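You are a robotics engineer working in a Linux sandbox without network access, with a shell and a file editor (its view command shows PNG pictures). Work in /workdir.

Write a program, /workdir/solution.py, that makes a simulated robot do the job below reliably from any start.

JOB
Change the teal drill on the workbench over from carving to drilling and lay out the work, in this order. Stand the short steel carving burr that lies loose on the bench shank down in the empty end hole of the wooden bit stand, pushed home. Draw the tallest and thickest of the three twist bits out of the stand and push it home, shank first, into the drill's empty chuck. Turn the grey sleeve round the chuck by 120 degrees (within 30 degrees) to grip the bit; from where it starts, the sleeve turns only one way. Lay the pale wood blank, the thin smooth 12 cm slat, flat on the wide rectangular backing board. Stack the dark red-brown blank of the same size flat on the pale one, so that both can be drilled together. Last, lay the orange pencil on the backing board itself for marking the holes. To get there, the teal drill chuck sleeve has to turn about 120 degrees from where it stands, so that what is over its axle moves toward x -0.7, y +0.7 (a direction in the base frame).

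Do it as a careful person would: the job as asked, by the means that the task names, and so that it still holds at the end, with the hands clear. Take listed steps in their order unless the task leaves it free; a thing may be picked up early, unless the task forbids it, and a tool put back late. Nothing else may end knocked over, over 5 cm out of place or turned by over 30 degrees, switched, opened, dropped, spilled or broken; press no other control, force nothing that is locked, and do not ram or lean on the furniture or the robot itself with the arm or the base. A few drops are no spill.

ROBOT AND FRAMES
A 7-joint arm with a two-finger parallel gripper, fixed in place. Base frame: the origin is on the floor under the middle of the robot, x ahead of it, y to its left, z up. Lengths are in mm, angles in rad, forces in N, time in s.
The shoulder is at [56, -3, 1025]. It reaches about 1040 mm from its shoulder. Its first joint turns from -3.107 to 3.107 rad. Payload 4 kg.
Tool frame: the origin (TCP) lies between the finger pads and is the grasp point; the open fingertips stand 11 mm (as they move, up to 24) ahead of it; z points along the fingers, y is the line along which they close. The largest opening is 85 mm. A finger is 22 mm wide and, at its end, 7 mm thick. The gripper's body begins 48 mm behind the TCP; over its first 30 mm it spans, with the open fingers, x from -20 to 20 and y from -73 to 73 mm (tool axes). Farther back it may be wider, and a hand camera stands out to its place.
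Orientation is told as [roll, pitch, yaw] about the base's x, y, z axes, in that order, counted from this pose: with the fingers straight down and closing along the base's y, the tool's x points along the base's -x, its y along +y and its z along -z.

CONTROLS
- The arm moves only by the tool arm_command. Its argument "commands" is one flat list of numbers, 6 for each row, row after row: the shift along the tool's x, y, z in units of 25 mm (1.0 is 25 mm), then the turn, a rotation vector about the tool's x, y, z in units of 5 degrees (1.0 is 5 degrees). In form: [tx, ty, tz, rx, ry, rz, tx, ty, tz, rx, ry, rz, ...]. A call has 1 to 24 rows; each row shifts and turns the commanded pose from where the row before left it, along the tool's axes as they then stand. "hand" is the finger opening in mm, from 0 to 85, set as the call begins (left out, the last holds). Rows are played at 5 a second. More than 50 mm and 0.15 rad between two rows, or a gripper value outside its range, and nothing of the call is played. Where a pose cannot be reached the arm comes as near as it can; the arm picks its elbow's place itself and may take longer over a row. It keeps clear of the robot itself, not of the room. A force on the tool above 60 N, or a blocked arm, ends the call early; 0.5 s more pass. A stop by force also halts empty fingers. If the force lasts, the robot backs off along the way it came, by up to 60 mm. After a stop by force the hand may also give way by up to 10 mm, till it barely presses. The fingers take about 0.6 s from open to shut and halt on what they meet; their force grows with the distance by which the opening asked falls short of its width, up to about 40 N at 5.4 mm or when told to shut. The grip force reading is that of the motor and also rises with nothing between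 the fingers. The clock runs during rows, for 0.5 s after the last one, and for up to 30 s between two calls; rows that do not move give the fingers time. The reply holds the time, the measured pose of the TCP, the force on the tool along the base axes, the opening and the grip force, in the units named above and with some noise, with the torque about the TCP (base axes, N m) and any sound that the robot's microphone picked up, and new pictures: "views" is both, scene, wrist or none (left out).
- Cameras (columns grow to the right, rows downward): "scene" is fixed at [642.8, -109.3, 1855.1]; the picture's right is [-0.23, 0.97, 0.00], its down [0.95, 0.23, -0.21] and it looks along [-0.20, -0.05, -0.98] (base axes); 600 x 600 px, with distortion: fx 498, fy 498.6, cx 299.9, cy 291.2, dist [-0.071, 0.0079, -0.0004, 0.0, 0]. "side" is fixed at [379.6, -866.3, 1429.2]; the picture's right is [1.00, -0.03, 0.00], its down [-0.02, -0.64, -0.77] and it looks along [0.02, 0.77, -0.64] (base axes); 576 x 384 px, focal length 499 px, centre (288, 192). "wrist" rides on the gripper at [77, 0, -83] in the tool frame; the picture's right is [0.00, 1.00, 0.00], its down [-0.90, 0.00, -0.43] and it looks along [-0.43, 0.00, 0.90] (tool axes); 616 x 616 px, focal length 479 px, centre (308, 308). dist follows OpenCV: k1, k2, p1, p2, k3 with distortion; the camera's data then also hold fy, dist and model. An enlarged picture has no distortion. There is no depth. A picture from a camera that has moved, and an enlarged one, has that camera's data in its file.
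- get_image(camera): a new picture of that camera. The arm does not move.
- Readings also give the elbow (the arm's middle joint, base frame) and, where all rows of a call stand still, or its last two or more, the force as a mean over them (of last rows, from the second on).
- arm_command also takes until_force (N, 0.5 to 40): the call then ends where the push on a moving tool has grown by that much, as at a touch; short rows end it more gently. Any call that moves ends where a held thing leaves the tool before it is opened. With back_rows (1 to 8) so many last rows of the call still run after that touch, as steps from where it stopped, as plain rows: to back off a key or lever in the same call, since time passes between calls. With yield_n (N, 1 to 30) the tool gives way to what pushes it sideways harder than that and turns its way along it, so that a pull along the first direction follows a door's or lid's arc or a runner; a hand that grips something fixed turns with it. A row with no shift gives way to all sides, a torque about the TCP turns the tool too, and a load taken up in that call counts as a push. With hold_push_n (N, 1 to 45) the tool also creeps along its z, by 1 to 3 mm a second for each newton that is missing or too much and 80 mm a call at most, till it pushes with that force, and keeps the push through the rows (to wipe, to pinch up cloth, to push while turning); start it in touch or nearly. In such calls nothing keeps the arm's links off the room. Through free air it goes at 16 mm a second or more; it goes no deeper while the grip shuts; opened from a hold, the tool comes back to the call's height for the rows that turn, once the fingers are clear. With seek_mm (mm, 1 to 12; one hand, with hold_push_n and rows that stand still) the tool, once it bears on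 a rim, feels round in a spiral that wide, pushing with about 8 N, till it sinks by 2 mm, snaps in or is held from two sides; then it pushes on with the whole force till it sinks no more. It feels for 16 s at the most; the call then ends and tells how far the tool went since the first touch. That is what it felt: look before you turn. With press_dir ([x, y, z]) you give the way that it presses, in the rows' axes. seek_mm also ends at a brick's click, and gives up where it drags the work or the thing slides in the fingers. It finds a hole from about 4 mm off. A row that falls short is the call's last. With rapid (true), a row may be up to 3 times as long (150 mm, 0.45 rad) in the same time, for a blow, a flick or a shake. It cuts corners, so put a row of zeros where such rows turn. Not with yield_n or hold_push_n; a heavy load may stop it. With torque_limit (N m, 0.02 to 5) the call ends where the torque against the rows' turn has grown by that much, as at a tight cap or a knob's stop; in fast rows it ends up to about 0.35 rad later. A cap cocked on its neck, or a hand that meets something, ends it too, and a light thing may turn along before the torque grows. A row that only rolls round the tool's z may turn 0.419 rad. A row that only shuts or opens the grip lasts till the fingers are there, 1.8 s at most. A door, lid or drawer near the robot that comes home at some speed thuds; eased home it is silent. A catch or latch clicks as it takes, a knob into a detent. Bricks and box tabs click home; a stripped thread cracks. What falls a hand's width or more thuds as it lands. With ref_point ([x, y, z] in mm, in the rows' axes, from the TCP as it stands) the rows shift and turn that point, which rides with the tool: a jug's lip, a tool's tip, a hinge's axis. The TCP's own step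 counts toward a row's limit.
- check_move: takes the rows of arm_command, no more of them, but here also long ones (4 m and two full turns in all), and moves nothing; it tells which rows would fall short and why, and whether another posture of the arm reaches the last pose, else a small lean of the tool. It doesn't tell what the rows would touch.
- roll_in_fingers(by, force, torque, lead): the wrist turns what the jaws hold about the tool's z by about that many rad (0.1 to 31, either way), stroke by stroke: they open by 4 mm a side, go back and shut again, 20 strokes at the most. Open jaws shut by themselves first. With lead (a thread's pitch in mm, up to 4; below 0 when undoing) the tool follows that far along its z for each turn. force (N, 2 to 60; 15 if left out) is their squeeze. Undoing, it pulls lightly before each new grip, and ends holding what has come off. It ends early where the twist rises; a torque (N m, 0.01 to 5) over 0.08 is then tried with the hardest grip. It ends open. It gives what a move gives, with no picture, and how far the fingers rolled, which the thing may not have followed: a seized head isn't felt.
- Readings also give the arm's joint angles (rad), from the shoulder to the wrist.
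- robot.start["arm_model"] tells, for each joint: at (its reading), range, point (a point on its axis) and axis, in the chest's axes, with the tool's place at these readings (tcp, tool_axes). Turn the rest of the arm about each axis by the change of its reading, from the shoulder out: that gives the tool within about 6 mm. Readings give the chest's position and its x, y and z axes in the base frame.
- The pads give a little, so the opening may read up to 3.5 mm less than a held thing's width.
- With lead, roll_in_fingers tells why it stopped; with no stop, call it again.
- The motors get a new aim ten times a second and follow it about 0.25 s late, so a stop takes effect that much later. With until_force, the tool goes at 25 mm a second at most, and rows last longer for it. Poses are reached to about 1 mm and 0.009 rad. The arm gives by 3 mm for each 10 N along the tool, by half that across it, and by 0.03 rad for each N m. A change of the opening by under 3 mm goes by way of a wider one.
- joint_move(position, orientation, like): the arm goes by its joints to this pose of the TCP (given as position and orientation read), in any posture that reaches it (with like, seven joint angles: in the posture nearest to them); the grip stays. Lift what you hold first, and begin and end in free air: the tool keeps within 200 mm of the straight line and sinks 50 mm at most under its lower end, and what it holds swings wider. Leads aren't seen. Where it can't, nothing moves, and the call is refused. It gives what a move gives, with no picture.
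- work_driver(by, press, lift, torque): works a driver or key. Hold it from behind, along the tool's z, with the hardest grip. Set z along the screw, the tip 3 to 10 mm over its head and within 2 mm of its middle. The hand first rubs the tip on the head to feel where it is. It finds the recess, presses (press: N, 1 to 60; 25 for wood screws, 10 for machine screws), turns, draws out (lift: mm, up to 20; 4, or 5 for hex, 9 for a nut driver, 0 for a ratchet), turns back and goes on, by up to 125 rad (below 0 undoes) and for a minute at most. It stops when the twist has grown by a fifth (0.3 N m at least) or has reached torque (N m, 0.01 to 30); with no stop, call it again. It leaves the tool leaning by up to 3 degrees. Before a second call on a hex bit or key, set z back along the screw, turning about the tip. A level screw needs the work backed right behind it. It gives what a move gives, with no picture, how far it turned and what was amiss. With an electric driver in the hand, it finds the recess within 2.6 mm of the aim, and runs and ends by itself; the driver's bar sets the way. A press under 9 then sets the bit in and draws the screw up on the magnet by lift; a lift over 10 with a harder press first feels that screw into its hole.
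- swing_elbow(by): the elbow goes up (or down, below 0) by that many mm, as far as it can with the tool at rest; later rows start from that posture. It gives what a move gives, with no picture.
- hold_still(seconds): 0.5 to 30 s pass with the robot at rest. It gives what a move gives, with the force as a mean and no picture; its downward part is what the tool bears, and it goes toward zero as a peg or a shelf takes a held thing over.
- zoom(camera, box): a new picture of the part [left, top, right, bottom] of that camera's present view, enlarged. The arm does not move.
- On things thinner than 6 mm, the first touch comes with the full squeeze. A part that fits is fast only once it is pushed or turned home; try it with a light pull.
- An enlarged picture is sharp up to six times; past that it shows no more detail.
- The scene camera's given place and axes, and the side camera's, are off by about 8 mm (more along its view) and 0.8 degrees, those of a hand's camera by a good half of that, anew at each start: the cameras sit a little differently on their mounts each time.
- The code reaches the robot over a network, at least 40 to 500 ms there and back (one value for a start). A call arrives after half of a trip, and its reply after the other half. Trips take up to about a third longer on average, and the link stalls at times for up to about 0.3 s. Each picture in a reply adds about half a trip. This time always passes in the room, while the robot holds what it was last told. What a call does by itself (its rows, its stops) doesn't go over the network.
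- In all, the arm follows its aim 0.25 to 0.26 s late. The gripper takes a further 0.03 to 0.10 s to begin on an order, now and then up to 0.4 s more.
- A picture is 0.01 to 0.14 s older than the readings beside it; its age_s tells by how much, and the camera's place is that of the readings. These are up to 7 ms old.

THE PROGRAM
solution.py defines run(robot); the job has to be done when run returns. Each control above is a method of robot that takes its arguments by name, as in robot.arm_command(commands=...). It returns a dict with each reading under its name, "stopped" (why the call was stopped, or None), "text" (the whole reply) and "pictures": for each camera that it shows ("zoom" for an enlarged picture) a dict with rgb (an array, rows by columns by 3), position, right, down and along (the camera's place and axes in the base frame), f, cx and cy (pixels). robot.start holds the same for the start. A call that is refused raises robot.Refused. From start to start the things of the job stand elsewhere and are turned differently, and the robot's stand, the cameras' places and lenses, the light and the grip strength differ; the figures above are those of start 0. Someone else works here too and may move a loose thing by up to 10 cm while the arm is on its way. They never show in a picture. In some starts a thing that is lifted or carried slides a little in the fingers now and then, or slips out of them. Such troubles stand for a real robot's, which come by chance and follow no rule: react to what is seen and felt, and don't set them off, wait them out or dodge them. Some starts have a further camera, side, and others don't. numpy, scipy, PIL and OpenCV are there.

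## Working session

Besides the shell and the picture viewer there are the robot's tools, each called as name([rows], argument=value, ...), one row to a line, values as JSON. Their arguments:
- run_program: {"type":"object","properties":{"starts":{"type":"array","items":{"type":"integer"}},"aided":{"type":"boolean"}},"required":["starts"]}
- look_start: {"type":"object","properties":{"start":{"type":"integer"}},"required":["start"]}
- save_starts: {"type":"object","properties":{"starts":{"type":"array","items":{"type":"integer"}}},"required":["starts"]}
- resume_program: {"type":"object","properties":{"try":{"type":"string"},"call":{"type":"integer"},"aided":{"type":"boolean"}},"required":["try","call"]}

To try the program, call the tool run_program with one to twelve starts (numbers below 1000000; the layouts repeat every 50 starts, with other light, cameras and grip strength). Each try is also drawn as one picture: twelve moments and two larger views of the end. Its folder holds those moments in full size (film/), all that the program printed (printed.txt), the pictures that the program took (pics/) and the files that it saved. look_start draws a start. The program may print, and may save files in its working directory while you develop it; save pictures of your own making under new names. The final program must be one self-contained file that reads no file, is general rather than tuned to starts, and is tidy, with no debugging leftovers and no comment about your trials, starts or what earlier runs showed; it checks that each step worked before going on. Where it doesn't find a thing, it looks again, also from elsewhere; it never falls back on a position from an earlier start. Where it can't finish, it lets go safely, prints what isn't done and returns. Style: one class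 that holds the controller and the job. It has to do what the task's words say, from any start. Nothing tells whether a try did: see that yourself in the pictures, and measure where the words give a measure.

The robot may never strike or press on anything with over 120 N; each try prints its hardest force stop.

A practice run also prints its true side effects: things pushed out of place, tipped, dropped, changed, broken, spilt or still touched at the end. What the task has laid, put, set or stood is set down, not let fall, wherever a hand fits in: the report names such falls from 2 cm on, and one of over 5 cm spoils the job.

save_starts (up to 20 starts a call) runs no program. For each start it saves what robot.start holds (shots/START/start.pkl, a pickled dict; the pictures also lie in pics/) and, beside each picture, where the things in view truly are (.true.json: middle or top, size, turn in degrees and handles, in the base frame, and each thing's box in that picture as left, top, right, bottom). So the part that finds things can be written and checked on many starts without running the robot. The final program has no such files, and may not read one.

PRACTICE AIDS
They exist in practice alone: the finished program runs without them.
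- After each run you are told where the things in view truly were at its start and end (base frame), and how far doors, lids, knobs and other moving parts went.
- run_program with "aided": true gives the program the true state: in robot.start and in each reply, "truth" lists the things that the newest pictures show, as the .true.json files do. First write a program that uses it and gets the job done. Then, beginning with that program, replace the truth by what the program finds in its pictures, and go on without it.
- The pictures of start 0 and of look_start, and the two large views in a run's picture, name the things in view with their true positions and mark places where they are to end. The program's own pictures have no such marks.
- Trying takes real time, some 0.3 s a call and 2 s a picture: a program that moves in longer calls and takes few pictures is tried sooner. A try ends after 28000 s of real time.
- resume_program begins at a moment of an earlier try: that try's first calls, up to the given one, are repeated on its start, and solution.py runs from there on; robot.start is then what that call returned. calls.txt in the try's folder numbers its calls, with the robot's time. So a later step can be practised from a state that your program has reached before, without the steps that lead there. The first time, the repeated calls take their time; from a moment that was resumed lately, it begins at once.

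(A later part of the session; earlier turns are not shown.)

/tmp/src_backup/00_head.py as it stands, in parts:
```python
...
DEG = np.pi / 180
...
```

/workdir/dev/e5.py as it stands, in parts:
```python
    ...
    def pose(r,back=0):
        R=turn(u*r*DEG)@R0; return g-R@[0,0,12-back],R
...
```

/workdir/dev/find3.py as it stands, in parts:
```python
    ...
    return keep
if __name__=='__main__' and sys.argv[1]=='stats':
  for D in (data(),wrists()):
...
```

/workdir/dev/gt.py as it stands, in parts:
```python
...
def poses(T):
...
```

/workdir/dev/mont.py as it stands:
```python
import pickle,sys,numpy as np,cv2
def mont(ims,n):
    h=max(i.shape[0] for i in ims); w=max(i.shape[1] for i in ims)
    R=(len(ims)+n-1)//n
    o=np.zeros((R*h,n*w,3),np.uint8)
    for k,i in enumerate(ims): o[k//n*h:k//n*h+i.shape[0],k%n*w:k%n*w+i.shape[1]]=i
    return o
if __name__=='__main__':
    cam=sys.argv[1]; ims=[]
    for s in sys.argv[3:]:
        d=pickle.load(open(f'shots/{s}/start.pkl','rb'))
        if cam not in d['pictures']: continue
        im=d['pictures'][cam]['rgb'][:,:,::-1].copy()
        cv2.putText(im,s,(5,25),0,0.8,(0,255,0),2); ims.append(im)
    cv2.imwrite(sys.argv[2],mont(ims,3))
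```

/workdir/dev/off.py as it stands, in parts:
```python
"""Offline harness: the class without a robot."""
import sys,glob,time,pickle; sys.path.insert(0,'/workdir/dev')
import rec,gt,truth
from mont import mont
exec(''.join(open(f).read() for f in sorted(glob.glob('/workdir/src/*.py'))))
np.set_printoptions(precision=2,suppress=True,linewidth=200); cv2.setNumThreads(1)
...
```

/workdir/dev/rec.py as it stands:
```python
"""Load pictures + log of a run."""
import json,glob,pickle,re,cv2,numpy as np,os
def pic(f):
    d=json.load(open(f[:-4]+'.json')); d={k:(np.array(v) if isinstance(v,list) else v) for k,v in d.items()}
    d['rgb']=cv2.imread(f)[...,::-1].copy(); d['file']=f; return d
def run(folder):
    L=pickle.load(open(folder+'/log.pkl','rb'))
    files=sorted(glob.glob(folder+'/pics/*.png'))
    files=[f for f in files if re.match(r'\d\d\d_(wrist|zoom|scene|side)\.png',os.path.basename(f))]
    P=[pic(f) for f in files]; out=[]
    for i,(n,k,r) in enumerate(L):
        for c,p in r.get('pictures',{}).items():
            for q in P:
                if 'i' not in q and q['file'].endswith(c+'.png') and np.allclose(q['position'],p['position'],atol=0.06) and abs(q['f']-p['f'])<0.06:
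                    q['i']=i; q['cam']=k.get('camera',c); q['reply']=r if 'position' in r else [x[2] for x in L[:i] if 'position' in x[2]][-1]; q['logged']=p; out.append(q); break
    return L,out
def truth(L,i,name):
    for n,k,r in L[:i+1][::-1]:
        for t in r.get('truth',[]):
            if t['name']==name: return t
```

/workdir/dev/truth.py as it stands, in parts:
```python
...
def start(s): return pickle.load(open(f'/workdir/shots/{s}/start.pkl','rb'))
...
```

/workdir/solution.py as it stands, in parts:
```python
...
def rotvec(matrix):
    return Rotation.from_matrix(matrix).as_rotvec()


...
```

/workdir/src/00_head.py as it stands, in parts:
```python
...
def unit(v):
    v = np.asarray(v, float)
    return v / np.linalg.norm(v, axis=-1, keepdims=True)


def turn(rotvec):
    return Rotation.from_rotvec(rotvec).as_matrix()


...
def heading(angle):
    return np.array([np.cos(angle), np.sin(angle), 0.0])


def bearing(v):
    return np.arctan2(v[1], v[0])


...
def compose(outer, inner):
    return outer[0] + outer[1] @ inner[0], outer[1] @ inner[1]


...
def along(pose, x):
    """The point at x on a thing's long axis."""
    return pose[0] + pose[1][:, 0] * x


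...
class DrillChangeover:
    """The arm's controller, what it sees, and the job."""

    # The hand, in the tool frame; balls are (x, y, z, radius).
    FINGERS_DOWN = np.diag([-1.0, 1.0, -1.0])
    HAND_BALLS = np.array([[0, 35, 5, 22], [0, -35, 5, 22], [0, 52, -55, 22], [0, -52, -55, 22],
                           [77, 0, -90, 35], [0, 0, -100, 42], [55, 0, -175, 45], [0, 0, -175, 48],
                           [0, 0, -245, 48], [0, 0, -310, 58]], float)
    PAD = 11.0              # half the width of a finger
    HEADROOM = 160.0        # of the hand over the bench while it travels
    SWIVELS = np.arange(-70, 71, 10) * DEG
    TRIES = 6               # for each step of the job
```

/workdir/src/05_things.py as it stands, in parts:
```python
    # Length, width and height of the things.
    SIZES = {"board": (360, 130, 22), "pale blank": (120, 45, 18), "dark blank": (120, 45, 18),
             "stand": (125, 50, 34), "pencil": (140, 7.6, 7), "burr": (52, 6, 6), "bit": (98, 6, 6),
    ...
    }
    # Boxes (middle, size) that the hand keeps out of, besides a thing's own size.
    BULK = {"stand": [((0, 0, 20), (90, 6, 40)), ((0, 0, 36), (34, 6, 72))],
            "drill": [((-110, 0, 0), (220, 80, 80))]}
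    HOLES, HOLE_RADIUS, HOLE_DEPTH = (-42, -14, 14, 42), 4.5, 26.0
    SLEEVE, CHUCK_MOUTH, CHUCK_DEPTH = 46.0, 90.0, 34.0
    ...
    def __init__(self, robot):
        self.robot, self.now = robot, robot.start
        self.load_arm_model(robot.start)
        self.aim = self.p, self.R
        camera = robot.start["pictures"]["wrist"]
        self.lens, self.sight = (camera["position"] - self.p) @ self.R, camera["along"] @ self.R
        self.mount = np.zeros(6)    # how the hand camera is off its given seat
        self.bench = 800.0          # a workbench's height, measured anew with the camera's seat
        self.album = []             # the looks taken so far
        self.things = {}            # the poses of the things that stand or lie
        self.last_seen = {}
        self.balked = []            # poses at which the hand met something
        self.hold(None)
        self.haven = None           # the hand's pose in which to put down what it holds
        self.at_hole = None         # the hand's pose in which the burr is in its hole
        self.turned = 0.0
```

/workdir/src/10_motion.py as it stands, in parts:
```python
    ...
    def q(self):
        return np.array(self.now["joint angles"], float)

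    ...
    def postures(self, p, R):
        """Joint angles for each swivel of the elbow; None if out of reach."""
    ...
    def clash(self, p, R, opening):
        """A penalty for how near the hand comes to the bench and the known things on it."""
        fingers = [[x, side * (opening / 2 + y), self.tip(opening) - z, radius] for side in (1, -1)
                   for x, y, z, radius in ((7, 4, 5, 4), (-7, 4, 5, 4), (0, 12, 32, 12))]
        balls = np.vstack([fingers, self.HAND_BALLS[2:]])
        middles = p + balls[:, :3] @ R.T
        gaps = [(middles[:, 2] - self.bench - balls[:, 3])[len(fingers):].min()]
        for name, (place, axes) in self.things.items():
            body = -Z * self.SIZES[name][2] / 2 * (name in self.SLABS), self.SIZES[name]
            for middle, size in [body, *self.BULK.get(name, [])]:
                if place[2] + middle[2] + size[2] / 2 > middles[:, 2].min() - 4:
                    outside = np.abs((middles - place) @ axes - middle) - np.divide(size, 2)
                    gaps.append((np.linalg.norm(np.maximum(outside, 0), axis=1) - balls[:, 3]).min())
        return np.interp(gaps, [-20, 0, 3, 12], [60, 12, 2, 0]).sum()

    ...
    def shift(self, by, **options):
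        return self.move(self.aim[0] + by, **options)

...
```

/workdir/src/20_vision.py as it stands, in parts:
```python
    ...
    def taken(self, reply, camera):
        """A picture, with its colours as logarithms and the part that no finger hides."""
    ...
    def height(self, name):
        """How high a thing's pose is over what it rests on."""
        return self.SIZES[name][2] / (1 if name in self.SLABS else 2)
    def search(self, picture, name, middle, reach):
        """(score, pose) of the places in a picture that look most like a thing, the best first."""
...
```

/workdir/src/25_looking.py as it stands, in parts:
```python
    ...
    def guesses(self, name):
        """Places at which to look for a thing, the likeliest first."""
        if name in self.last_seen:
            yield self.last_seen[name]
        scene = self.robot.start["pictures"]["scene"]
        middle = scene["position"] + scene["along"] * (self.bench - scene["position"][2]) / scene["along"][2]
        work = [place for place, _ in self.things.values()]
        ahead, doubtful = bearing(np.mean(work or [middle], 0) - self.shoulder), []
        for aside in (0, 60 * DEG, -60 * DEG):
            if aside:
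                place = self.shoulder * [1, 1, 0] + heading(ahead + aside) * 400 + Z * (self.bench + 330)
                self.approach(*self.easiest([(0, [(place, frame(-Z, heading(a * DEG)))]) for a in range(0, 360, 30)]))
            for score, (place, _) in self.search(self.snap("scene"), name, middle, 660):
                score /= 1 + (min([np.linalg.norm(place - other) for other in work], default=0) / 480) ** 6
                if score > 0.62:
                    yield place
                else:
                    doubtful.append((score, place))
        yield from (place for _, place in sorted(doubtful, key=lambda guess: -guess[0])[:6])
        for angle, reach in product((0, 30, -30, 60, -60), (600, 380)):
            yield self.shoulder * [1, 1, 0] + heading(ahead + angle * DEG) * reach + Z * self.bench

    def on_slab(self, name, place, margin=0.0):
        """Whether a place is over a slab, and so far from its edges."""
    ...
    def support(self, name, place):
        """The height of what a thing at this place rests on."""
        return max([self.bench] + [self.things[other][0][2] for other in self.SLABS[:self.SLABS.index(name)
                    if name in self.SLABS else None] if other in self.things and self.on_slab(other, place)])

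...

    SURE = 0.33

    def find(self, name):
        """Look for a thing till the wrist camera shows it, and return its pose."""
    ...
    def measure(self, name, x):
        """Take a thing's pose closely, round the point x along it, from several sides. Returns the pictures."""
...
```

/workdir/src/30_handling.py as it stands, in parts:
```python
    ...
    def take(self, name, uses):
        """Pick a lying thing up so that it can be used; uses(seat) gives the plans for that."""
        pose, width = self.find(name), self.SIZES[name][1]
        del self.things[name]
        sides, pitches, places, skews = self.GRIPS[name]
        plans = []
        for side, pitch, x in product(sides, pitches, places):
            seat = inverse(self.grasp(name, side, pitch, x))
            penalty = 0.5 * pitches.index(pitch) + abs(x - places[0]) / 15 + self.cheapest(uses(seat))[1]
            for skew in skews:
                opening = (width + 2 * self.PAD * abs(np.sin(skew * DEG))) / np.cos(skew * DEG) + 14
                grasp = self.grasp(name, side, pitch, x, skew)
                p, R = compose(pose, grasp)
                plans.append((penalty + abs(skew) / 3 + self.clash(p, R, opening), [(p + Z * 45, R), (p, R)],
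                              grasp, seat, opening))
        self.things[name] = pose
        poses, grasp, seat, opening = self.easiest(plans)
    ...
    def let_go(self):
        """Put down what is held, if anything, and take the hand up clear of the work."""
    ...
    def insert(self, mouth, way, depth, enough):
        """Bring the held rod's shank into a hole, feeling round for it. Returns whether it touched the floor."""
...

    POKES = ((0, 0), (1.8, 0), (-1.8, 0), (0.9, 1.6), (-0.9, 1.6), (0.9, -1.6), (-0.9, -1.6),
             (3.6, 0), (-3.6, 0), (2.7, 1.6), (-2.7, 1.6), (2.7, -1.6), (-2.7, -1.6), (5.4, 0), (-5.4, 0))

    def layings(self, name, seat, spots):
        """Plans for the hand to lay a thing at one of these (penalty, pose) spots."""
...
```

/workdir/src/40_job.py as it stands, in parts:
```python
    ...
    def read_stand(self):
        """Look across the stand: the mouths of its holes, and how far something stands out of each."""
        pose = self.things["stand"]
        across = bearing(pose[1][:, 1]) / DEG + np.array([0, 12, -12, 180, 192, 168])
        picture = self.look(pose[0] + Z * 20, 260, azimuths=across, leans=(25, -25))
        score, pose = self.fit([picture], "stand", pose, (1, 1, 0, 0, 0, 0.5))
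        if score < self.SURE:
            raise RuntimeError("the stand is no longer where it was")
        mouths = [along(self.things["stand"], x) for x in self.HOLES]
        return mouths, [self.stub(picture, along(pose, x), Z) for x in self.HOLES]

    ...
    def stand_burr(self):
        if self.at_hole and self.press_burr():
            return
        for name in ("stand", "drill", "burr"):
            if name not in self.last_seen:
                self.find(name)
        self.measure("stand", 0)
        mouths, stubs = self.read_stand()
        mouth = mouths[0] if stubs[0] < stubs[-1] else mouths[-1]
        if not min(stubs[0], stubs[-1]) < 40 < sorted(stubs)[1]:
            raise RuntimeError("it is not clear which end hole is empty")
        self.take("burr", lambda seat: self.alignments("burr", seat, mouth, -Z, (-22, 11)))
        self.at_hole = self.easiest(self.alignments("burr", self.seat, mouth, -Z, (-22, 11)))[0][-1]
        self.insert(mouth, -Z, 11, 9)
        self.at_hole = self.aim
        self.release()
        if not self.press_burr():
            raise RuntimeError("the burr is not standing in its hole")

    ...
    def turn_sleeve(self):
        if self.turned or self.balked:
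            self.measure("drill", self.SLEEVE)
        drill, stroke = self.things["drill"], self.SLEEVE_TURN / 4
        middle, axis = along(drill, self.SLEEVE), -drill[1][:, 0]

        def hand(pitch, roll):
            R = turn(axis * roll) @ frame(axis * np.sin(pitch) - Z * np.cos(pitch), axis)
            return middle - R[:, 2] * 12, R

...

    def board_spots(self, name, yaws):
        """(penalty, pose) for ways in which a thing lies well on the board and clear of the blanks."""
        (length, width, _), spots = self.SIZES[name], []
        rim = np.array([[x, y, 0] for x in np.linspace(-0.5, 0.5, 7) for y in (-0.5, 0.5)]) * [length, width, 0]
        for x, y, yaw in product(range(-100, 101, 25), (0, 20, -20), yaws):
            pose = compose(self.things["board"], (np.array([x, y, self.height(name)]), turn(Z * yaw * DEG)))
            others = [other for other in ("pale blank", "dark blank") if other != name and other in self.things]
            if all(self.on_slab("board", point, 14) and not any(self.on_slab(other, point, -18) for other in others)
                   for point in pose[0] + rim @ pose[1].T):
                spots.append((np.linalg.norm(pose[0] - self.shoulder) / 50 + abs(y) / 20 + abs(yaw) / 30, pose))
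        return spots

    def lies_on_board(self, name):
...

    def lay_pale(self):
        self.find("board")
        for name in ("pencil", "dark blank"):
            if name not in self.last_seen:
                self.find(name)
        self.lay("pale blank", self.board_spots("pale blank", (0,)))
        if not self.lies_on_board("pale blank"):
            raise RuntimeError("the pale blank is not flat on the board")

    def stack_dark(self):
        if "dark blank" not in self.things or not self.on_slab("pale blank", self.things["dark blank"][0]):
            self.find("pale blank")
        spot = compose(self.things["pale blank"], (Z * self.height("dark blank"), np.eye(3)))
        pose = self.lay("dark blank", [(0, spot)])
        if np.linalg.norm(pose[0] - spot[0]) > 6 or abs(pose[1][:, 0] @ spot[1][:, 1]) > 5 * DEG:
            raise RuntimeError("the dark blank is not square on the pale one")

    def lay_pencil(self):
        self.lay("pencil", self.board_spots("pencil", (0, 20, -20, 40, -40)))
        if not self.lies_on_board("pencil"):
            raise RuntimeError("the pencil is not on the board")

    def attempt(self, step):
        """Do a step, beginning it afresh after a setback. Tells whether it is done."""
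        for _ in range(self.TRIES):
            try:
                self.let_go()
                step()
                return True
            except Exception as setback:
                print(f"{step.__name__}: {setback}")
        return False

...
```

```bash
cd /workdir && python3 - <<'EOF'
def sub(f,a,b,n=1):
    s=open(f).read(); assert a in s,(f,a); open(f,'w').write(s.replace(a,b) if n==0 else s.replace(a,b,n))
H,T,M,V,L,D,J=['src/'+x+'.py' for x in ('00_head','05_things','10_motion','20_vision','25_looking','30_handling','40_job')]
sub(H,'''[0, 52, -55, 22], [0, -52, -55, 22],
                           [77, 0, -90, 35], [0, 0, -100, 42], [55, 0, -175, 45], [0, 0, -175, 48],
                           [0, 0, -245, 48], [0, 0, -310, 58]], float)''','''[0, 52, -60, 22], [0, -52, -60, 22],
                           [0, 0, -65, 22], [77, 0, -90, 35], [0, 0, -105, 42], [55, 0, -175, 45],
                           [0, 0, -175, 48], [0, 0, -245, 48], [0, 0, -310, 58]], float)''')
sub(H,'''    TRIES = 6               # for each step of the job
''','''    TRIES = 6               # for each step of the job
    SURE = 0.33             # the share of a thing's outline that a picture has to show
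    # Where a rod feels for a hole: (in the plane of the jaws, across it) from where it should be.
    POKES = ((0, 0), (1.8, 0), (-1.8, 0), (0.9, 1.6), (-0.9, 1.6), (0.9, -1.6), (-0.9, -1.6), (3.6, 0),
             (-3.6, 0), (2.7, 1.6), (-2.7, 1.6), (2.7, -1.6), (-2.7, -1.6), (5.4, 0), (-5.4, 0))
''')
sub(L,"    SURE = 0.33\n\n","")
sub(D,'''    POKES = ((0, 0), (1.8, 0), (-1.8, 0), (0.9, 1.6), (-0.9, 1.6), (0.9, -1.6), (-0.9, -1.6),
             (3.6, 0), (-3.6, 0), (2.7, 1.6), (-2.7, 1.6), (2.7, -1.6), (-2.7, -1.6), (5.4, 0), (-5.4, 0))

''','')
sub(T,'''    # Boxes (middle, size) that the hand keeps out of, besides a thing's own size.
    BULK = {"stand": [((0, 0, 20), (90, 6, 40)), ((0, 0, 36), (34, 6, 72))],
            "drill": [((-110, 0, 0), (220, 80, 80))]}
''','')
sub(T,'''        self.last_seen = {}
''','''        self.bulk = {"drill": [((-110, 0, 0), (220, 80, 80))]}      # their further boxes (middle, size)
        self.last_seen = {}
''')
sub(T,"        self.turned = 0.0\n","        self.turned = 0.0           # the sleeve, so far\n        self.setbacks = 0           # in the present step\n")
sub(M,"self.BULK.get","self.bulk.get")
sub(J,'''        mouths = [along(self.things["stand"], x) for x in self.HOLES]
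        return mouths, [self.stub(picture, along(pose, x), Z) for x in self.HOLES]''','''        stubs = [self.stub(picture, along(pose, x), Z) for x in self.HOLES]
        self.bulk["stand"] = [((x, 0, stub / 2), (6, 6, stub)) for x, stub in zip(self.HOLES, stubs) if stub > 40]
        return [along(self.things["stand"], x) for x in self.HOLES], stubs''')
sub(J,"if self.turned or self.balked:","if self.setbacks:")
sub(J,'''        if "dark blank" not in self.things or not self.on_slab("pale blank", self.things["dark blank"][0]):
''','''        if self.setbacks and not self.on_slab("pale blank", self.find("dark blank")[0], -25):
''')
sub(J,"for _ in range(self.TRIES):","for self.setbacks in range(self.TRIES):")
sub(J,'''        else:
            mouths, stubs = self.read_stand()
''','''        else:
            if self.setbacks:
                self.measure("stand", 0)
            mouths, stubs = self.read_stand()
''')
sub(L,'''        return max([self.bench] + [self.things[other][0][2] for other in self.SLABS[:self.SLABS.index(name)
                    if name in self.SLABS else None] if other in self.things and self.on_slab(other, place)])''','''        under = self.SLABS[:self.SLABS.index(name)] if name in self.SLABS else self.SLABS
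        return max([self.things[other][0][2] for other in under
                    if other in self.things and self.on_slab(other, place)], default=self.bench)''')
sub(L,'''        if name in self.last_seen:
            yield self.last_seen[name]
        scene = self.robot.start["pictures"]["scene"]
''','''        if name in self.last_seen:
            yield self.last_seen[name]
        scene = self.taken(self.robot.start, "scene")
''')
sub(L,"for aside in (0, 60 * DEG, -60 * DEG):","for aside in (60, -60) if name in self.last_seen else (0, 60, -60):")
sub(L,"heading(ahead + aside) * 400","heading(ahead + aside * DEG) * 400")
sub(L,'''            for score, (place, _) in self.search(self.snap("scene"), name, middle, 660):''','''                scene = self.snap("scene")
            for score, (place, _) in self.search(scene, name, middle, 660):''')
EOF
cat > dev/mock.py <<'EOF'
"""Planning test with a kinematic stand-in for the robot (no physics, true poses)."""
import sys; sys.path.insert(0,'/workdir/dev')
from off import *
import traceback
class Bot:
    class Refused(Exception): pass
    def __init__(s,st): s.start=st; s.w=85.; s.q=np.array(st['joint angles']); s.n=0; s.minlow=1e9
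    def rep(s,stop=None):
        p,R=s.pose; s.n+=1
        return dict(position=p,orientation=Rotation.from_matrix(R@s.me.FINGERS_DOWN).as_euler('xyz'),width=s.w,gripper_force=0,stopped=stop,contact_force=[0,0,0],**{'joint angles':s.q})
    def arm_command(s,commands,hand=None,until_force=None,**k):
        p,R=s.pose=s.me.aim if s.__dict__.get('sync',1) else s.pose
        for r in np.reshape(commands,(-1,6)):
            assert np.linalg.norm(r[:3])*25<=50 and np.linalg.norm(r[3:])*5*DEG<=.15
        return s.rep()
    def joint_move(s,position,orientation,like):
        s.pose=np.array(position),Rotation.from_euler('xyz',orientation).as_matrix()@s.me.FINGERS_DOWN; s.q=np.array(like); return s.rep()
class Me(DrillChangeover):
    def move(s,p,R=None,step=35,rest=0,hand=None,**o):
        R=s.aim[1] if R is None else R
        qs=s.postures(p,R)
        if qs is None: s.out.append('UNREACH')
        else: s.robot.q=qs[np.abs(qs-s.robot.q).max(1).argmin()]
        s.robot.pose=s.aim=p,R
        if hand is not None: s.robot.w=hand or s.wanted
        s.now=s.robot.rep(); return True
    def feel(s,by,force,step=1):
        if s.held=='bit' and np.linalg.norm(by)>30: s.shift(by-unit(by)*9)
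        elif s.held=='burr' and np.linalg.norm(by)>15: s.shift(by); return False
        else: s.shift(unit(by)*min(4,np.linalg.norm(by)))
        return True
    def snap(s,camera='wrist'): return dict(hand=s.R,along=s.R@s.sight)
    def enlarge(s,*a): return None
    def calibrate(s,*a): pass
    def guesses(s,name): yield s.G[name][0]
    def recognise(s,pic,name,place): return s.G[name]
    def fit(s,pics,name,pose,spread): return .6,pose
    def stub(s,pic,foot,way):
        if way[2]>.9: return [22,72,62,52][int(round(((foot-s.G['stand'][0])@s.G['stand'][1][:,0]+42)/28))]
        return 64 if s.inserted else 0
    def watch_load(s): pass
    inserted=False
    def close_on(s,name,seat,opening):
        s.wanted=s.SIZES[name][1]; super().close_on(name,seat,opening)
        s.out.append('%s[r%d lean%d op%d c%.0f]'%(name[:4],np.hypot(*(s.p-s.shoulder)[:2]),np.degrees(np.arccos(-s.R[2,2])),opening,s.clash(s.p,s.R,opening)))
    def release(s):
        name=s.held; pose=super().release(); B=s.G['board']; d=(pose[0]-B[0])@B[1]
        if name=='bit': s.inserted=True; s.wanted=42; s.out.append('roll%d'%np.degrees(np.arcsin(s.R[2,1])))
        elif name=='burr': s.out.append('az%d'%(np.degrees(bearing(-s.R[:,2]@B[1]))%360))
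        else: s.G[name]=pose; s.out.append('@(%d,%d,%d)c%.0f'%(d[0],d[1],(np.degrees(bearing(pose[1][:,0]@B[1]))+90.5)%180-90,s.clash(s.p,s.R,s.robot.w) ))
        return pose
    def attempt(s,step):
        try: s.let_go(); step(); return True
        except Exception as e:
            s.out.append('FAIL %s %s'%(step.__name__,e))
            if not isinstance(e,RuntimeError): traceback.print_exc()
def go(n,jit=0):
    st=truth.start(n); b=Bot(st); me=Me(b); b.me=me; b.pose=me.aim; me.out=[]; G=gt.poses(truth.truth(n)); rng=np.random.default_rng(n+jit)
    me.G={{'pale':'pale blank','dark':'dark blank','chuck':'drill'}.get(k,k):(c+(9*Z if k in('pale','dark') else 0)-(heading(a)*43 if k=='chuck' else 0),turn(Z*a)) for k,(c,a) in G.items()}
    if jit:
        for k in ('burr','pale blank','dark blank','pencil'): me.G[k]=me.G[k][0]+heading(rng.uniform(0,7))*70,me.G[k][1]
    t=time.time(); import io,contextlib
    with contextlib.redirect_stdout(io.StringIO()): me.run()
    print(n,' '.join(me.out),'%.0fs'%(time.time()-t),flush=True)
if __name__=='__main__':
    for n in eval(sys.argv[1]): go(n,int(sys.argv[2]) if len(sys.argv)>2 else 0)
EOF
cd dev; export OMP_NUM_THREADS=1; timeout 500 python3 mock.py '[0,4]'
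```

```text
0 burr[r364 lean6 op20 c0] az170 bit[r442 lean40 op24 c1] roll0 pale[r354 lean0 op59 c0] @(-100,0,0)c0 FAIL lay_pale the pale blank is not flat on the board 1s
4 burr[r720 lean15 op20 c0] az115 bit[r668 lean39 op24 c1] roll5 pale[r502 lean0 op59 c0] @(100,0,0)c0 FAIL lay_pale the pale blank is not flat on the board 1s
```

```bash
cd /workdir && cat > dev/sub.py <<'EOF'
def sub(f,a,b,n=1):
    s=open(f).read(); assert a in s,(f,a); open(f,'w').write(s.replace(a,b) if n==0 else s.replace(a,b,n))
H,T,M,V,L,D,J=['/workdir/src/'+x+'.py' for x in ('00_head','05_things','10_motion','20_vision','25_looking','30_handling','40_job')]
EOF
cd dev && python3 - <<'EOF'
from sub import *
s=open(J).read(); a=s.index('    def board_spots'); b=s.index('    def lay_pale')
s=s[:a]+'''    def well_on_board(self, name, pose, margin):
        """Whether a thing in this pose is so far inside the board's edges, and clear of the blanks."""
        rim = [pose[0] + pose[1] @ (self.SIZES[name] * np.array([x, y, 0]))
               for x in np.linspace(-0.5, 0.5, 7) for y in (-0.5, 0.5)]
        others = [other for other in ("pale blank", "dark blank") if other != name and other in self.things]
        return all(self.on_slab("board", point, margin)
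                   and not any(self.on_slab(other, point, -margin) for other in others) for point in rim)

    def board_spots(self, name, yaws):
        """(penalty, pose) for the ways in which a thing may be laid on the board."""
        spots = []
        for x, y, yaw in product(range(-100, 101, 25), (0, 20, -20), yaws):
            pose = compose(self.things["board"], (np.array([x, y, self.height(name)]), turn(Z * yaw * DEG)))
            if self.well_on_board(name, pose, 15):
                spots.append((np.linalg.norm(pose[0] - self.shoulder) / 50 + abs(y) / 20 + abs(yaw) / 30, pose))
        return spots

'''+s[b:]
open(J,'w').write(s)
sub(J,'''        self.lay("pale blank", self.board_spots("pale blank", (0,)))
        if not self.lies_on_board("pale blank"):''','''        pose = self.lay("pale blank", self.board_spots("pale blank", (0,)))
        if not self.well_on_board("pale blank", pose, 3):''')
sub(J,'''        self.lay("pencil", self.board_spots("pencil", (0, 20, -20, 40, -40)))
        if not self.lies_on_board("pencil"):''','''        pose = self.lay("pencil", self.board_spots("pencil", (0, 20, -20, 40, -40)))
        if not self.well_on_board("pencil", pose, 3):''')
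sub(D,"0.5 * pitches.index(pitch)","pitches.index(pitch)")
EOF
export OMP_NUM_THREADS=1; (timeout 550 python3 mock.py 'range(0,20)' > /tmp/a.txt & timeout 550 python3 mock.py 'range(20,40)' > /tmp/b.txt; wait); cat /tmp/a.txt /tmp/b.txt
```

```text
0 burr[r364 lean6 op20 c0] az170 bit[r442 lean40 op24 c1] roll0 pale[r354 lean0 op59 c0] @(-100,0,0)c0 dark[r675 lean0 op59 c0] @(-100,0,0)c0 FAIL lay_pencil cannot convert float NaN to integer @(-7,147,-60)c0 2s
1 burr[r361 lean12 op20 c0] az170 bit[r442 lean40 op24 c1] roll0 pale[r294 lean15 op59 c0] @(-100,0,0)c0 dark[r569 lean0 op59 c0] @(-100,0,0)c0 penc[r386 lean0 op21 c0] @(49,0,0)c0 2s
2 burr[r401 lean12 op20 c0] az175 bit[r490 lean39 op24 c1] roll-5 pale[r492 lean0 op59 c0] @(-100,0,0)c0 dark[r710 lean15 op59 c0] @(-100,0,0)c0 penc[r841 lean45 op21 c0] @(50,0,0)c0 2s
3 burr[r450 lean15 op20 c0] az175 bit[r539 lean39 op24 c1] roll-14 pale[r475 lean14 op59 c0] @(-100,0,0)c0 dark[r575 lean15 op59 c0] @(-100,0,0)c0 penc[r662 lean14 op21 c0] @(25,20,-19)c0 2s
4 burr[r720 lean15 op20 c0] az115 bit[r668 lean39 op24 c1] roll5 pale[r502 lean0 op59 c0] @(100,0,0)c0 dark[r448 lean0 op59 c0] @(100,0,0)c0 penc[r586 lean0 op21 c0] @(-50,19,0)c0 2s
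5 burr[r402 lean12 op20 c0] az175 bit[r503 lean39 op24 c1] roll-14 pale[r570 lean0 op59 c0] @(-100,0,0)c0 dark[r715 lean30 op59 c0] @(-100,0,0)c0 penc[r645 lean30 op21 c0] @(50,0,-19)c0 2s
6 burr[r351 lean15 op20 c0] az185 bit[r455 lean39 op24 c1] roll-5 pale[r373 lean0 op59 c0] @(-100,20,0)c0 dark[r505 lean0 op59 c0] @(-100,20,0)c0 penc[r826 lean45 op21 c0] @(50,0,0)c0 2s
7 burr[r350 lean15 op20 c0] az185 bit[r455 lean39 op24 c1] roll-5 pale[r534 lean0 op59 c0] @(-100,20,0)c0 dark[r724 lean15 op59 c0] @(-100,20,0)c0 penc[r824 lean45 op35 c0] @(50,0,0)c0 2s
8 burr[r351 lean15 op20 c0] az185 bit[r455 lean39 op24 c1] roll-5 pale[r623 lean0 op59 c0] @(-100,20,0)c0 dark[r648 lean0 op59 c0] @(-100,20,0)c0 penc[r751 lean29 op21 c0] @(50,0,0)c0 2s
9 burr[r401 lean12 op20 c0] az175 bit[r490 lean39 op24 c1] roll-5 pale[r405 lean0 op59 c0] @(-100,0,0)c0 dark[r709 lean15 op59 c0] @(-100,0,0)c0 penc[r590 lean15 op21 c0] @(50,0,0)c0 2s
10 burr[r401 lean12 op20 c0] az175 bit[r490 lean39 op24 c1] roll-5 pale[r566 lean0 op59 c0] @(-100,0,0)c0 dark[r648 lean15 op59 c0] @(-100,0,0)c0 penc[r711 lean30 op21 c0] @(50,0,0)c0 2s
11 burr[r401 lean12 op20 c0] az175 bit[r490 lean39 op24 c1] roll-5 pale[r399 lean0 op59 c0] @(-100,0,0)c0 FAIL stack_dark cannot convert float NaN to integer @(-8,212,-4)c0 2s
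12 burr[r401 lean12 op20 c0] az175 bit[r490 lean39 op24 c1] roll-5 pale[r481 lean0 op59 c0] @(-100,0,0)c0 dark[r682 lean15 op59 c0] @(-100,0,0)c0 penc[r567 lean15 op21 c0] @(25,20,-19)c0 2s
13 burr[r402 lean12 op20 c0] az175 bit[r502 lean39 op24 c1] roll-14 pale[r386 lean0 op59 c0] @(-100,0,0)c0 dark[r725 lean15 op59 c0] @(-100,0,0)c0 penc[r583 lean30 op21 c0] @(50,0,-19)c0 2s
14 burr[r450 lean15 op20 c0] az175 bit[r539 lean39 op24 c1] roll-14 pale[r517 lean0 op59 c0] @(-100,19,0)c0 dark[r735 lean30 op66 c0] @(-100,19,0)c0 penc[r567 lean30 op21 c0] @(50,0,-19)c0 2s
15 burr[r353 lean6 op20 c0] az175 bit[r441 lean39 op24 c1] roll-5 FAIL lay_pale cannot convert float NaN to integer @(-275,41,24)c0 1s
16 burr[r401 lean12 op20 c0] az175 bit[r490 lean39 op24 c1] roll-5 pale[r399 lean0 op59 c0] @(-100,0,0)c0 dark[r537 lean0 op59 c0] @(-100,0,0)c0 penc[r704 lean30 op21 c0] @(50,0,0)c0 2s
17 burr[r401 lean12 op20 c0] az175 bit[r490 lean39 op24 c1] roll-5 pale[r433 lean15 op59 c1] @(-100,0,0)c0 dark[r550 lean0 op59 c0] @(-100,0,0)c0 penc[r788 lean45 op35 c0] @(50,0,0)c0 2s
18 burr[r401 lean12 op20 c0] az175 bit[r490 lean39 op24 c1] roll-5 pale[r453 lean0 op59 c0] @(-100,0,0)c0 dark[r608 lean0 op59 c0] @(-100,0,0)c0 penc[r631 lean15 op21 c0] @(25,20,-19)c0 2s
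19 burr[r353 lean6 op20 c0] az175 bit[r441 lean39 op24 c1] roll-5 pale[r385 lean0 op59 c0] @(-100,0,0)c0 dark[r556 lean0 op59 c0] @(-100,0,0)c0 penc[r648 lean15 op21 c0] @(50,0,-19)c0 2s
20 burr[r354 lean6 op20 c0] az175 bit[r441 lean39 op24 c1] roll-5 pale[r477 lean0 op59 c0] @(-100,0,0)c0 dark[r552 lean0 op59 c0] @(-100,0,0)c0 penc[r661 lean14 op21 c0] @(50,0,-19)c0 2s
21 burr[r410 lean15 op20 c0] az170 bit[r492 lean40 op24 c1] roll-9 pale[r416 lean0 op59 c0] @(-100,0,0)c0 dark[r541 lean0 op59 c0] @(-100,0,0)c0 penc[r663 lean15 op21 c0] @(49,0,0)c0 2s
22 burr[r401 lean12 op20 c0] az175 bit[r490 lean39 op24 c1] roll-5 pale[r393 lean0 op59 c0] @(-100,0,0)c0 FAIL stack_dark cannot convert float NaN to integer @(-83,287,16)c0 1s
23 burr[r353 lean6 op20 c0] az175 bit[r441 lean39 op24 c1] roll-5 pale[r332 lean0 op59 c0] @(-100,0,0)c0 dark[r525 lean0 op59 c0] @(-100,0,0)c0 penc[r660 lean15 op21 c0] @(50,0,-19)c0 2s
24 burr[r401 lean12 op20 c0] az175 bit[r490 lean39 op24 c1] roll-5 FAIL lay_pale cannot convert float NaN to integer @(-208,293,-53)c0 1s
25 burr[r401 lean12 op20 c0] az175 bit[r490 lean39 op24 c1] roll-5 pale[r461 lean0 op59 c0] @(-100,0,0)c0 dark[r539 lean0 op59 c0] @(-100,0,0)c0 penc[r454 lean15 op21 c0] @(24,20,-19)c0 2s
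26 burr[r402 lean12 op20 c0] az175 bit[r503 lean39 op24 c1] roll-14 pale[r625 lean0 op59 c0] @(-100,0,0)c0 dark[r392 lean0 op59 c0] @(-100,0,0)c0 penc[r623 lean30 op21 c0] @(50,0,-19)c0 2s
27 burr[r353 lean6 op20 c0] az175 bit[r441 lean39 op24 c1] roll-5 pale[r402 lean0 op59 c0] @(-100,0,0)c0 dark[r499 lean0 op59 c0] @(-100,0,0)c0 penc[r630 lean0 op21 c0] @(49,20,0)c0 2s
28 burr[r401 lean12 op20 c0] az175 bit[r490 lean39 op24 c1] roll-5 pale[r439 lean0 op59 c0] @(-100,0,0)c0 dark[r567 lean0 op59 c0] @(-100,0,0)c0 penc[r639 lean14 op21 c0] @(25,20,-19)c0 2s
29 burr[r410 lean15 op20 c0] az170 bit[r492 lean40 op24 c1] roll-9 FAIL lay_pale cannot convert float NaN to integer @(-273,286,-49)c0 1s
30 burr[r402 lean12 op20 c0] az175 bit[r502 lean39 op24 c1] roll-14 pale[r439 lean0 op59 c0] @(-100,0,0)c0 dark[r586 lean0 op59 c0] @(-100,0,0)c0 penc[r817 lean45 op35 c0] @(50,0,0)c0 2s
31 burr[r401 lean12 op20 c0] az175 bit[r490 lean39 op24 c1] roll-5 pale[r422 lean0 op59 c0] @(-100,0,0)c0 dark[r588 lean0 op59 c0] @(-100,0,0)c0 penc[r710 lean30 op21 c0] @(50,0,0)c0 2s
32 burr[r361 lean12 op20 c0] az170 bit[r442 lean40 op24 c1] roll0 pale[r395 lean0 op59 c0] @(-100,0,0)c0 dark[r556 lean0 op59 c0] @(-100,0,0)c0 penc[r736 lean30 op21 c0] @(49,0,0)c0 2s
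33 burr[r362 lean12 op20 c0] az170 bit[r442 lean40 op24 c1] roll0 pale[r294 lean14 op59 c0] @(-100,0,0)c0 dark[r538 lean0 op59 c0] @(-100,0,0)c0 penc[r671 lean15 op21 c0] @(49,0,0)c0 2s
34 burr[r410 lean15 op20 c0] az170 bit[r492 lean40 op24 c1] roll-9 pale[r623 lean0 op59 c0] @(-100,0,0)c0 dark[r619 lean0 op59 c0] @(-100,0,0)c0 penc[r804 lean29 op21 c0] @(49,0,0)c0 2s
35 burr[r450 lean15 op20 c0] az175 bit[r539 lean39 op24 c1] roll-14 pale[r489 lean14 op59 c0] @(-100,0,0)c0 dark[r691 lean15 op59 c2] @(-100,0,0)c0 penc[r750 lean30 op21 c0] @(25,0,-39)c0 2s
36 burr[r391 lean14 op20 c0] az184 bit[r496 lean39 op24 c1] roll-15 pale[r514 lean0 op59 c0] @(-100,0,0)c0 dark[r638 lean0 op59 c0] @(-100,0,0)c0 penc[r876 lean45 op21 c0] @(50,0,0)c0 2s
37 burr[r402 lean12 op20 c0] az175 bit[r503 lean39 op24 c1] roll-14 pale[r410 lean0 op59 c0] @(-100,0,0)c0 dark[r815 lean30 op59 c0] @(-100,0,0)c0 penc[r772 lean45 op21 c0] @(50,0,0)c0 2s
38 burr[r402 lean12 op20 c0] az175 bit[r503 lean39 op24 c1] roll-14 pale[r431 lean0 op59 c0] @(-100,0,0)c0 dark[r587 lean0 op59 c0] @(-100,0,0)c0 penc[r780 lean45 op21 c0] @(50,0,0)c0 2s
39 burr[r293 lean6 op20 c0] az175 bit[r386 lean39 op24 c1] roll-5 pale[r455 lean0 op59 c0] @(-100,0,0)c0 dark[r295 lean0 op59 c0] @(-100,0,0)c0 penc[r645 lean15 op21 c0] @(50,0,0)c0 2s/workdir/dev/mock.py:45: RuntimeWarning: invalid value encountered in arccos
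  s.out.append('%s[r%d lean%d op%d c%.0f]'%(name[:4],np.hypot(*(s.p-s.shoulder)[:2]),np.degrees(np.arccos(-s.R[2,2])),opening,s.clash(s.p,s.R,opening)))
Traceback (most recent call last):
  File "/workdir/dev/mock.py", line 53, in attempt
    try: s.let_go(); step(); return True
                     ~~~~^^
  File "<string>", line 1080, in lay_pencil
  File "<string>", line 905, in lay
  File "<string>", line 824, in take
  File "/workdir/dev/mock.py", line 45, in close_on
    s.out.append('%s[r%d lean%d op%d c%.0f]'%(name[:4],np.hypot(*(s.p-s.shoulder)[:2]),np.degrees(np.arccos(-s.R[2,2])),opening,s.clash(s.p,s.R,opening)))
                 ~~~~~~~~~~~~~~~~~~~~~~~~~~~^~~~~~~~~~~~~~~~~~~~~~~~~~~~~~~~~~~~~~~~~~~~~~~~~~~~~~~~~~~~~~~~~~~~~~~~~~~~~~~~~~~~~~~~~~~~~~~~~~~~~~~~~~~~~
ValueError: cannot convert float NaN to integer
/workdir/dev/mock.py:45: RuntimeWarning: invalid value encountered in arccos
  s.out.append('%s[r%d lean%d op%d c%.0f]'%(name[:4],np.hypot(*(s.p-s.shoulder)[:2]),np.degrees(np.arccos(-s.R[2,2])),opening,s.clash(s.p,s.R,opening)))
Traceback (most recent call last):
  File "/workdir/dev/mock.py", line 53, in attempt
    try: s.let_go(); step(); return True
                     ~~~~^^
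  File "<string>", line 1075, in stack_dark
  File "<string>", line 905, in lay
  File "<string>", line 824, in take
  File "/workdir/dev/mock.py", line 45, in close_on
    s.out.append('%s[r%d lean%d op%d c%.0f]'%(name[:4],np.hypot(*(s.p-s.shoulder)[:2]),np.degrees(np.arccos(-s.R[2,2])),opening,s.clash(s.p,s.R,opening)))
                 ~~~~~~~~~~~~~~~~~~~~~~~~~~~^~~~~~~~~~~~~~~~~~~~~~~~~~~~~~~~~~~~~~~~~~~~~~~~~~~~~~~~~~~~~~~~~~~~~~~~~~~~~~~~~~~~~~~~~~~~~~~~~~~~~~~~~~~~~
ValueError: cannot convert float NaN to integer
Traceback (most recent call last):
  File "/workdir/dev/mock.py", line 53, in attempt
    try: s.let_go(); step(); return True
                     ~~~~^^
  File "<string>", line 1067, in lay_pale
  File "<string>", line 905, in lay
  File "<string>", line 824, in take
  File "/workdir/dev/mock.py", line 45, in close_on
    s.out.append('%s[r%d lean%d op%d c%.0f]'%(name[:4],np.hypot(*(s.p-s.shoulder)[:2]),np.degrees(np.arccos(-s.R[2,2])),opening,s.clash(s.p,s.R,opening)))
                 ~~~~~~~~~~~~~~~~~~~~~~~~~~~^~~~~~~~~~~~~~~~~~~~~~~~~~~~~~~~~~~~~~~~~~~~~~~~~~~~~~~~~~~~~~~~~~~~~~~~~~~~~~~~~~~~~~~~~~~~~~~~~~~~~~~~~~~~~
ValueError: cannot convert float NaN to integer
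Traceback (most recent call last):
  File "/workdir/dev/mock.py", line 53, in attempt
    try: s.let_go(); step(); return True
                     ~~~~^^
  File "<string>", line 1067, in lay_pale
  File "<string>", line 905, in lay
  File "<string>", line 824, in take
  File "/workdir/dev/mock.py", line 45, in close_on
    s.out.append('%s[r%d lean%d op%d c%.0f]'%(name[:4],np.hypot(*(s.p-s.shoulder)[:2]),np.degrees(np.arccos(-s.R[2,2])),opening,s.clash(s.p,s.R,opening)))
                 ~~~~~~~~~~~~~~~~~~~~~~~~~~~^~~~~~~~~~~~~~~~~~~~~~~~~~~~~~~~~~~~~~~~~~~~~~~~~~~~~~~~~~~~~~~~~~~~~~~~~~~~~~~~~~~~~~~~~~~~~~~~~~~~~~~~~~~~~
ValueError: cannot convert float NaN to integer
Traceback (most recent call last):
  File "/workdir/dev/mock.py", line 53, in attempt
    try: s.let_go(); step(); return True
                     ~~~~^^
  File "<string>", line 1075, in stack_dark
  File "<string>", line 905, in lay
  File "<string>", line 824, in take
  File "/workdir/dev/mock.py", line 45, in close_on
    s.out.append('%s[r%d lean%d op%d c%.0f]'%(name[:4],np.hypot(*(s.p-s.shoulder)[:2]),np.degrees(np.arccos(-s.R[2,2])),opening,s.clash(s.p,s.R,opening)))
                 ~~~~~~~~~~~~~~~~~~~~~~~~~~~^~~~~~~~~~~~~~~~~~~~~~~~~~~~~~~~~~~~~~~~~~~~~~~~~~~~~~~~~~~~~~~~~~~~~~~~~~~~~~~~~~~~~~~~~~~~~~~~~~~~~~~~~~~~~
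ValueError: cannot convert float NaN to integer
Traceback (most recent call last):
  File "/workdir/dev/mock.py", line 53, in attempt
    try: s.let_go(); step(); return True
                     ~~~~^^
  File "<string>", line 1067, in lay_pale
  File "<string>", line 905, in lay
  File "<string>", line 824, in take
  File "/workdir/dev/mock.py", line 45, in close_on
    s.out.append('%s[r%d lean%d op%d c%.0f]'%(name[:4],np.hypot(*(s.p-s.shoulder)[:2]),np.degrees(np.arccos(-s.R[2,2])),opening,s.clash(s.p,s.R,opening)))
                 ~~~~~~~~~~~~~~~~~~~~~~~~~~~^~~~~~~~~~~~~~~~~~~~~~~~~~~~~~~~~~~~~~~~~~~~~~~~~~~~~~~~~~~~~~~~~~~~~~~~~~~~~~~~~~~~~~~~~~~~~~~~~~~~~~~~~~~~~
ValueError: cannot convert float NaN to integer
```

```bash
cd /workdir/dev && sed -i 's/np.arccos(-s.R\[2,2\])/np.arccos(min(1,-s.R[2,2]))/' mock.py && cat > diag.py <<'EOF'

import pickle,time,traceback
np.set_printoptions(precision=1,suppress=True,linewidth=200)
OUT=open('diag.txt','w')
def say(*a): print(*a,file=OUT,flush=True)
class Spy:
    def __init__(s,robot): s.robot=robot; s.start=robot.start; s.Refused=robot.Refused; s.log=[('start',{},robot.start)]; s.T={}; s.upd(robot.start)
    def upd(s,r):
        for t in r.get('truth',[]): s.T[t['name']]=dict(t,i=len(s.log)-1)
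    def __getattr__(s,name):
        def f(**k):
            try: r=getattr(s.robot,name)(**k)
            except s.Refused as e:
                say('REFUSED',name,e); raise
            s.log.append((name,k,r)); s.upd(r)
            if 'position' in r:
                o={a:b for a,b in k.items() if a not in('commands','position','orientation','like')}
                snd=[l for l in r['text'].split('\n') if 'sound' in l.lower() or 'heard' in l.lower()]
                say(f"   #{len(s.log)-1} {r['time_s']} {name[:5]} {o or ''} {r['position']} F{r.get('mean force',r['contact_force'])} T{r['wrist_torque']} w{r['width']}/{r['gripper_force']}", (r['stopped'] or '')[:60], snd or '')
            else: say(f"   #{len(s.log)-1} {name} {k}")
            return r
        return f
    def save(s):
        out=[]
        for n,k,r in s.log:
            r=dict(r); r['pictures']={c:{a:b for a,b in p.items() if a!='rgb'} for c,p in r.get('pictures',{}).items()}
            out.append((n,k,r))
        pickle.dump(out,open('log.pkl','wb'))
TN={'burr':'carving burr','bit':'thick drill bit','pale blank':'pale wood blank','dark blank':'dark wood blank','pencil':'orange pencil','board':'backing board','drill':'teal drill chuck sleeve','stand':'fourth stand hole'}
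class Dev(DrillChangeover):
    notes=[]
    def miss(s,name,pose):
        t=s.robot.T.get(TN[name])
        if t is None: return 'no truth'
        c=np.array(t.get('centre',t.get('top')),float); p=pose[0]
        if name=='drill': p=along(pose,43)
        if name=='stand': p=min((along(pose,x)-Z*26 for x in (-42,42)),key=lambda q:np.linalg.norm(q-c))
        if 'blank' in name: p=p-pose[1][:,2]*9
        d=''
        if 'yaw' in t and name not in('burr','bit','stand'): d=' yaw %.1f tilt %s'%((bearing(pose[1][:,0])/DEG-t['yaw']+45)%90-45,t.get('tilt'))
        return '%s%s (#%d)'%((p-c)@pose[1],d,t['i'])
    def fit(s,pics,name,pose,spread):
        sc,q=super().fit(pics,name,pose,spread); say('  fit',name,len(pics),spread,'%.2f'%sc,'moved',(q[0]-pose[0])@pose[1],rotvec(pose[1].T@q[1])/DEG)
        s.notes.append(('fit',len(s.robot.log)-1,name,pose,spread,sc,q,s.mount.copy(),s.bench)); return sc,q
    def search(s,pic,name,*a):
        t=time.process_time(); r=super().search(pic,name,*a); say('  search',name,'scene' if pic['hand'] is None else 'wrist',[(round(float(x),2),np.round(p[0][:2]).tolist()) for x,p in r],'%.0fs'%(time.process_time()-t)); return r
    def calibrate(s,*a):
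        super().calibrate(*a); say('CAL',s.mount,'%.1f'%s.bench)
    def find(s,name):
        say('find',name); p=super().find(name); say('FOUND',name,p[0],s.miss(name,p)); return p
    def measure(s,name,x):
        r=super().measure(name,x); say('MEASURED',name,s.miss(name,s.things[name])); return r
    def watch(s,name):
        p=super().watch(name); say('WATCH',name,s.miss(name,p)); return p
    def watch_load(s):
        old=s.seat; super().watch_load(); say('LOAD',s.held,'was',s.miss(s.held,compose(s.hand,old)),'' if old is s.seat else 'NOW '+s.miss(s.held,compose(s.hand,s.seat)))
    def stub(s,*a):
        r=super().stub(*a); say('  stub',r); return r
    def insert(s,*a):
        n=len(s.robot.log); r=super().insert(*a); say('INSERTED',r,'calls',len(s.robot.log)-n,'sunk %.1f'%((compose(s.hand,s.seat)[0]+a[1]*s.SIZES[s.held][0]/2-a[0])@a[1])); return r
    def attempt(s,step):
        def wrapped():
            say('STEP',step.__name__,s.setbacks)
            try: step()
            except Exception as e:
                say('SETBACK',step.__name__,e)
                if not isinstance(e,RuntimeError): say(traceback.format_exc())
                raise
        wrapped.__name__=step.__name__
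        return super().attempt(wrapped)
def run(robot):
    spy=Spy(robot); me=Dev(spy)
    try: me.run()
    finally: spy.save(); pickle.dump(me.notes,open('notes.pkl','wb')); print('calls',len(spy.log),'cpu %.0f'%time.process_time())
EOF
cat > build.sh <<'EOF'
#!/bin/bash
cd /workdir; cat src/*.py > solution.py
for f in "$@"; do cat dev/$f.py >> solution.py; done
python3 -c "import ast;ast.parse(open('solution.py').read())"; wc -l solution.py
EOF
chmod +x build.sh; ./build.sh diag
```

```text
1183 solution.py
```

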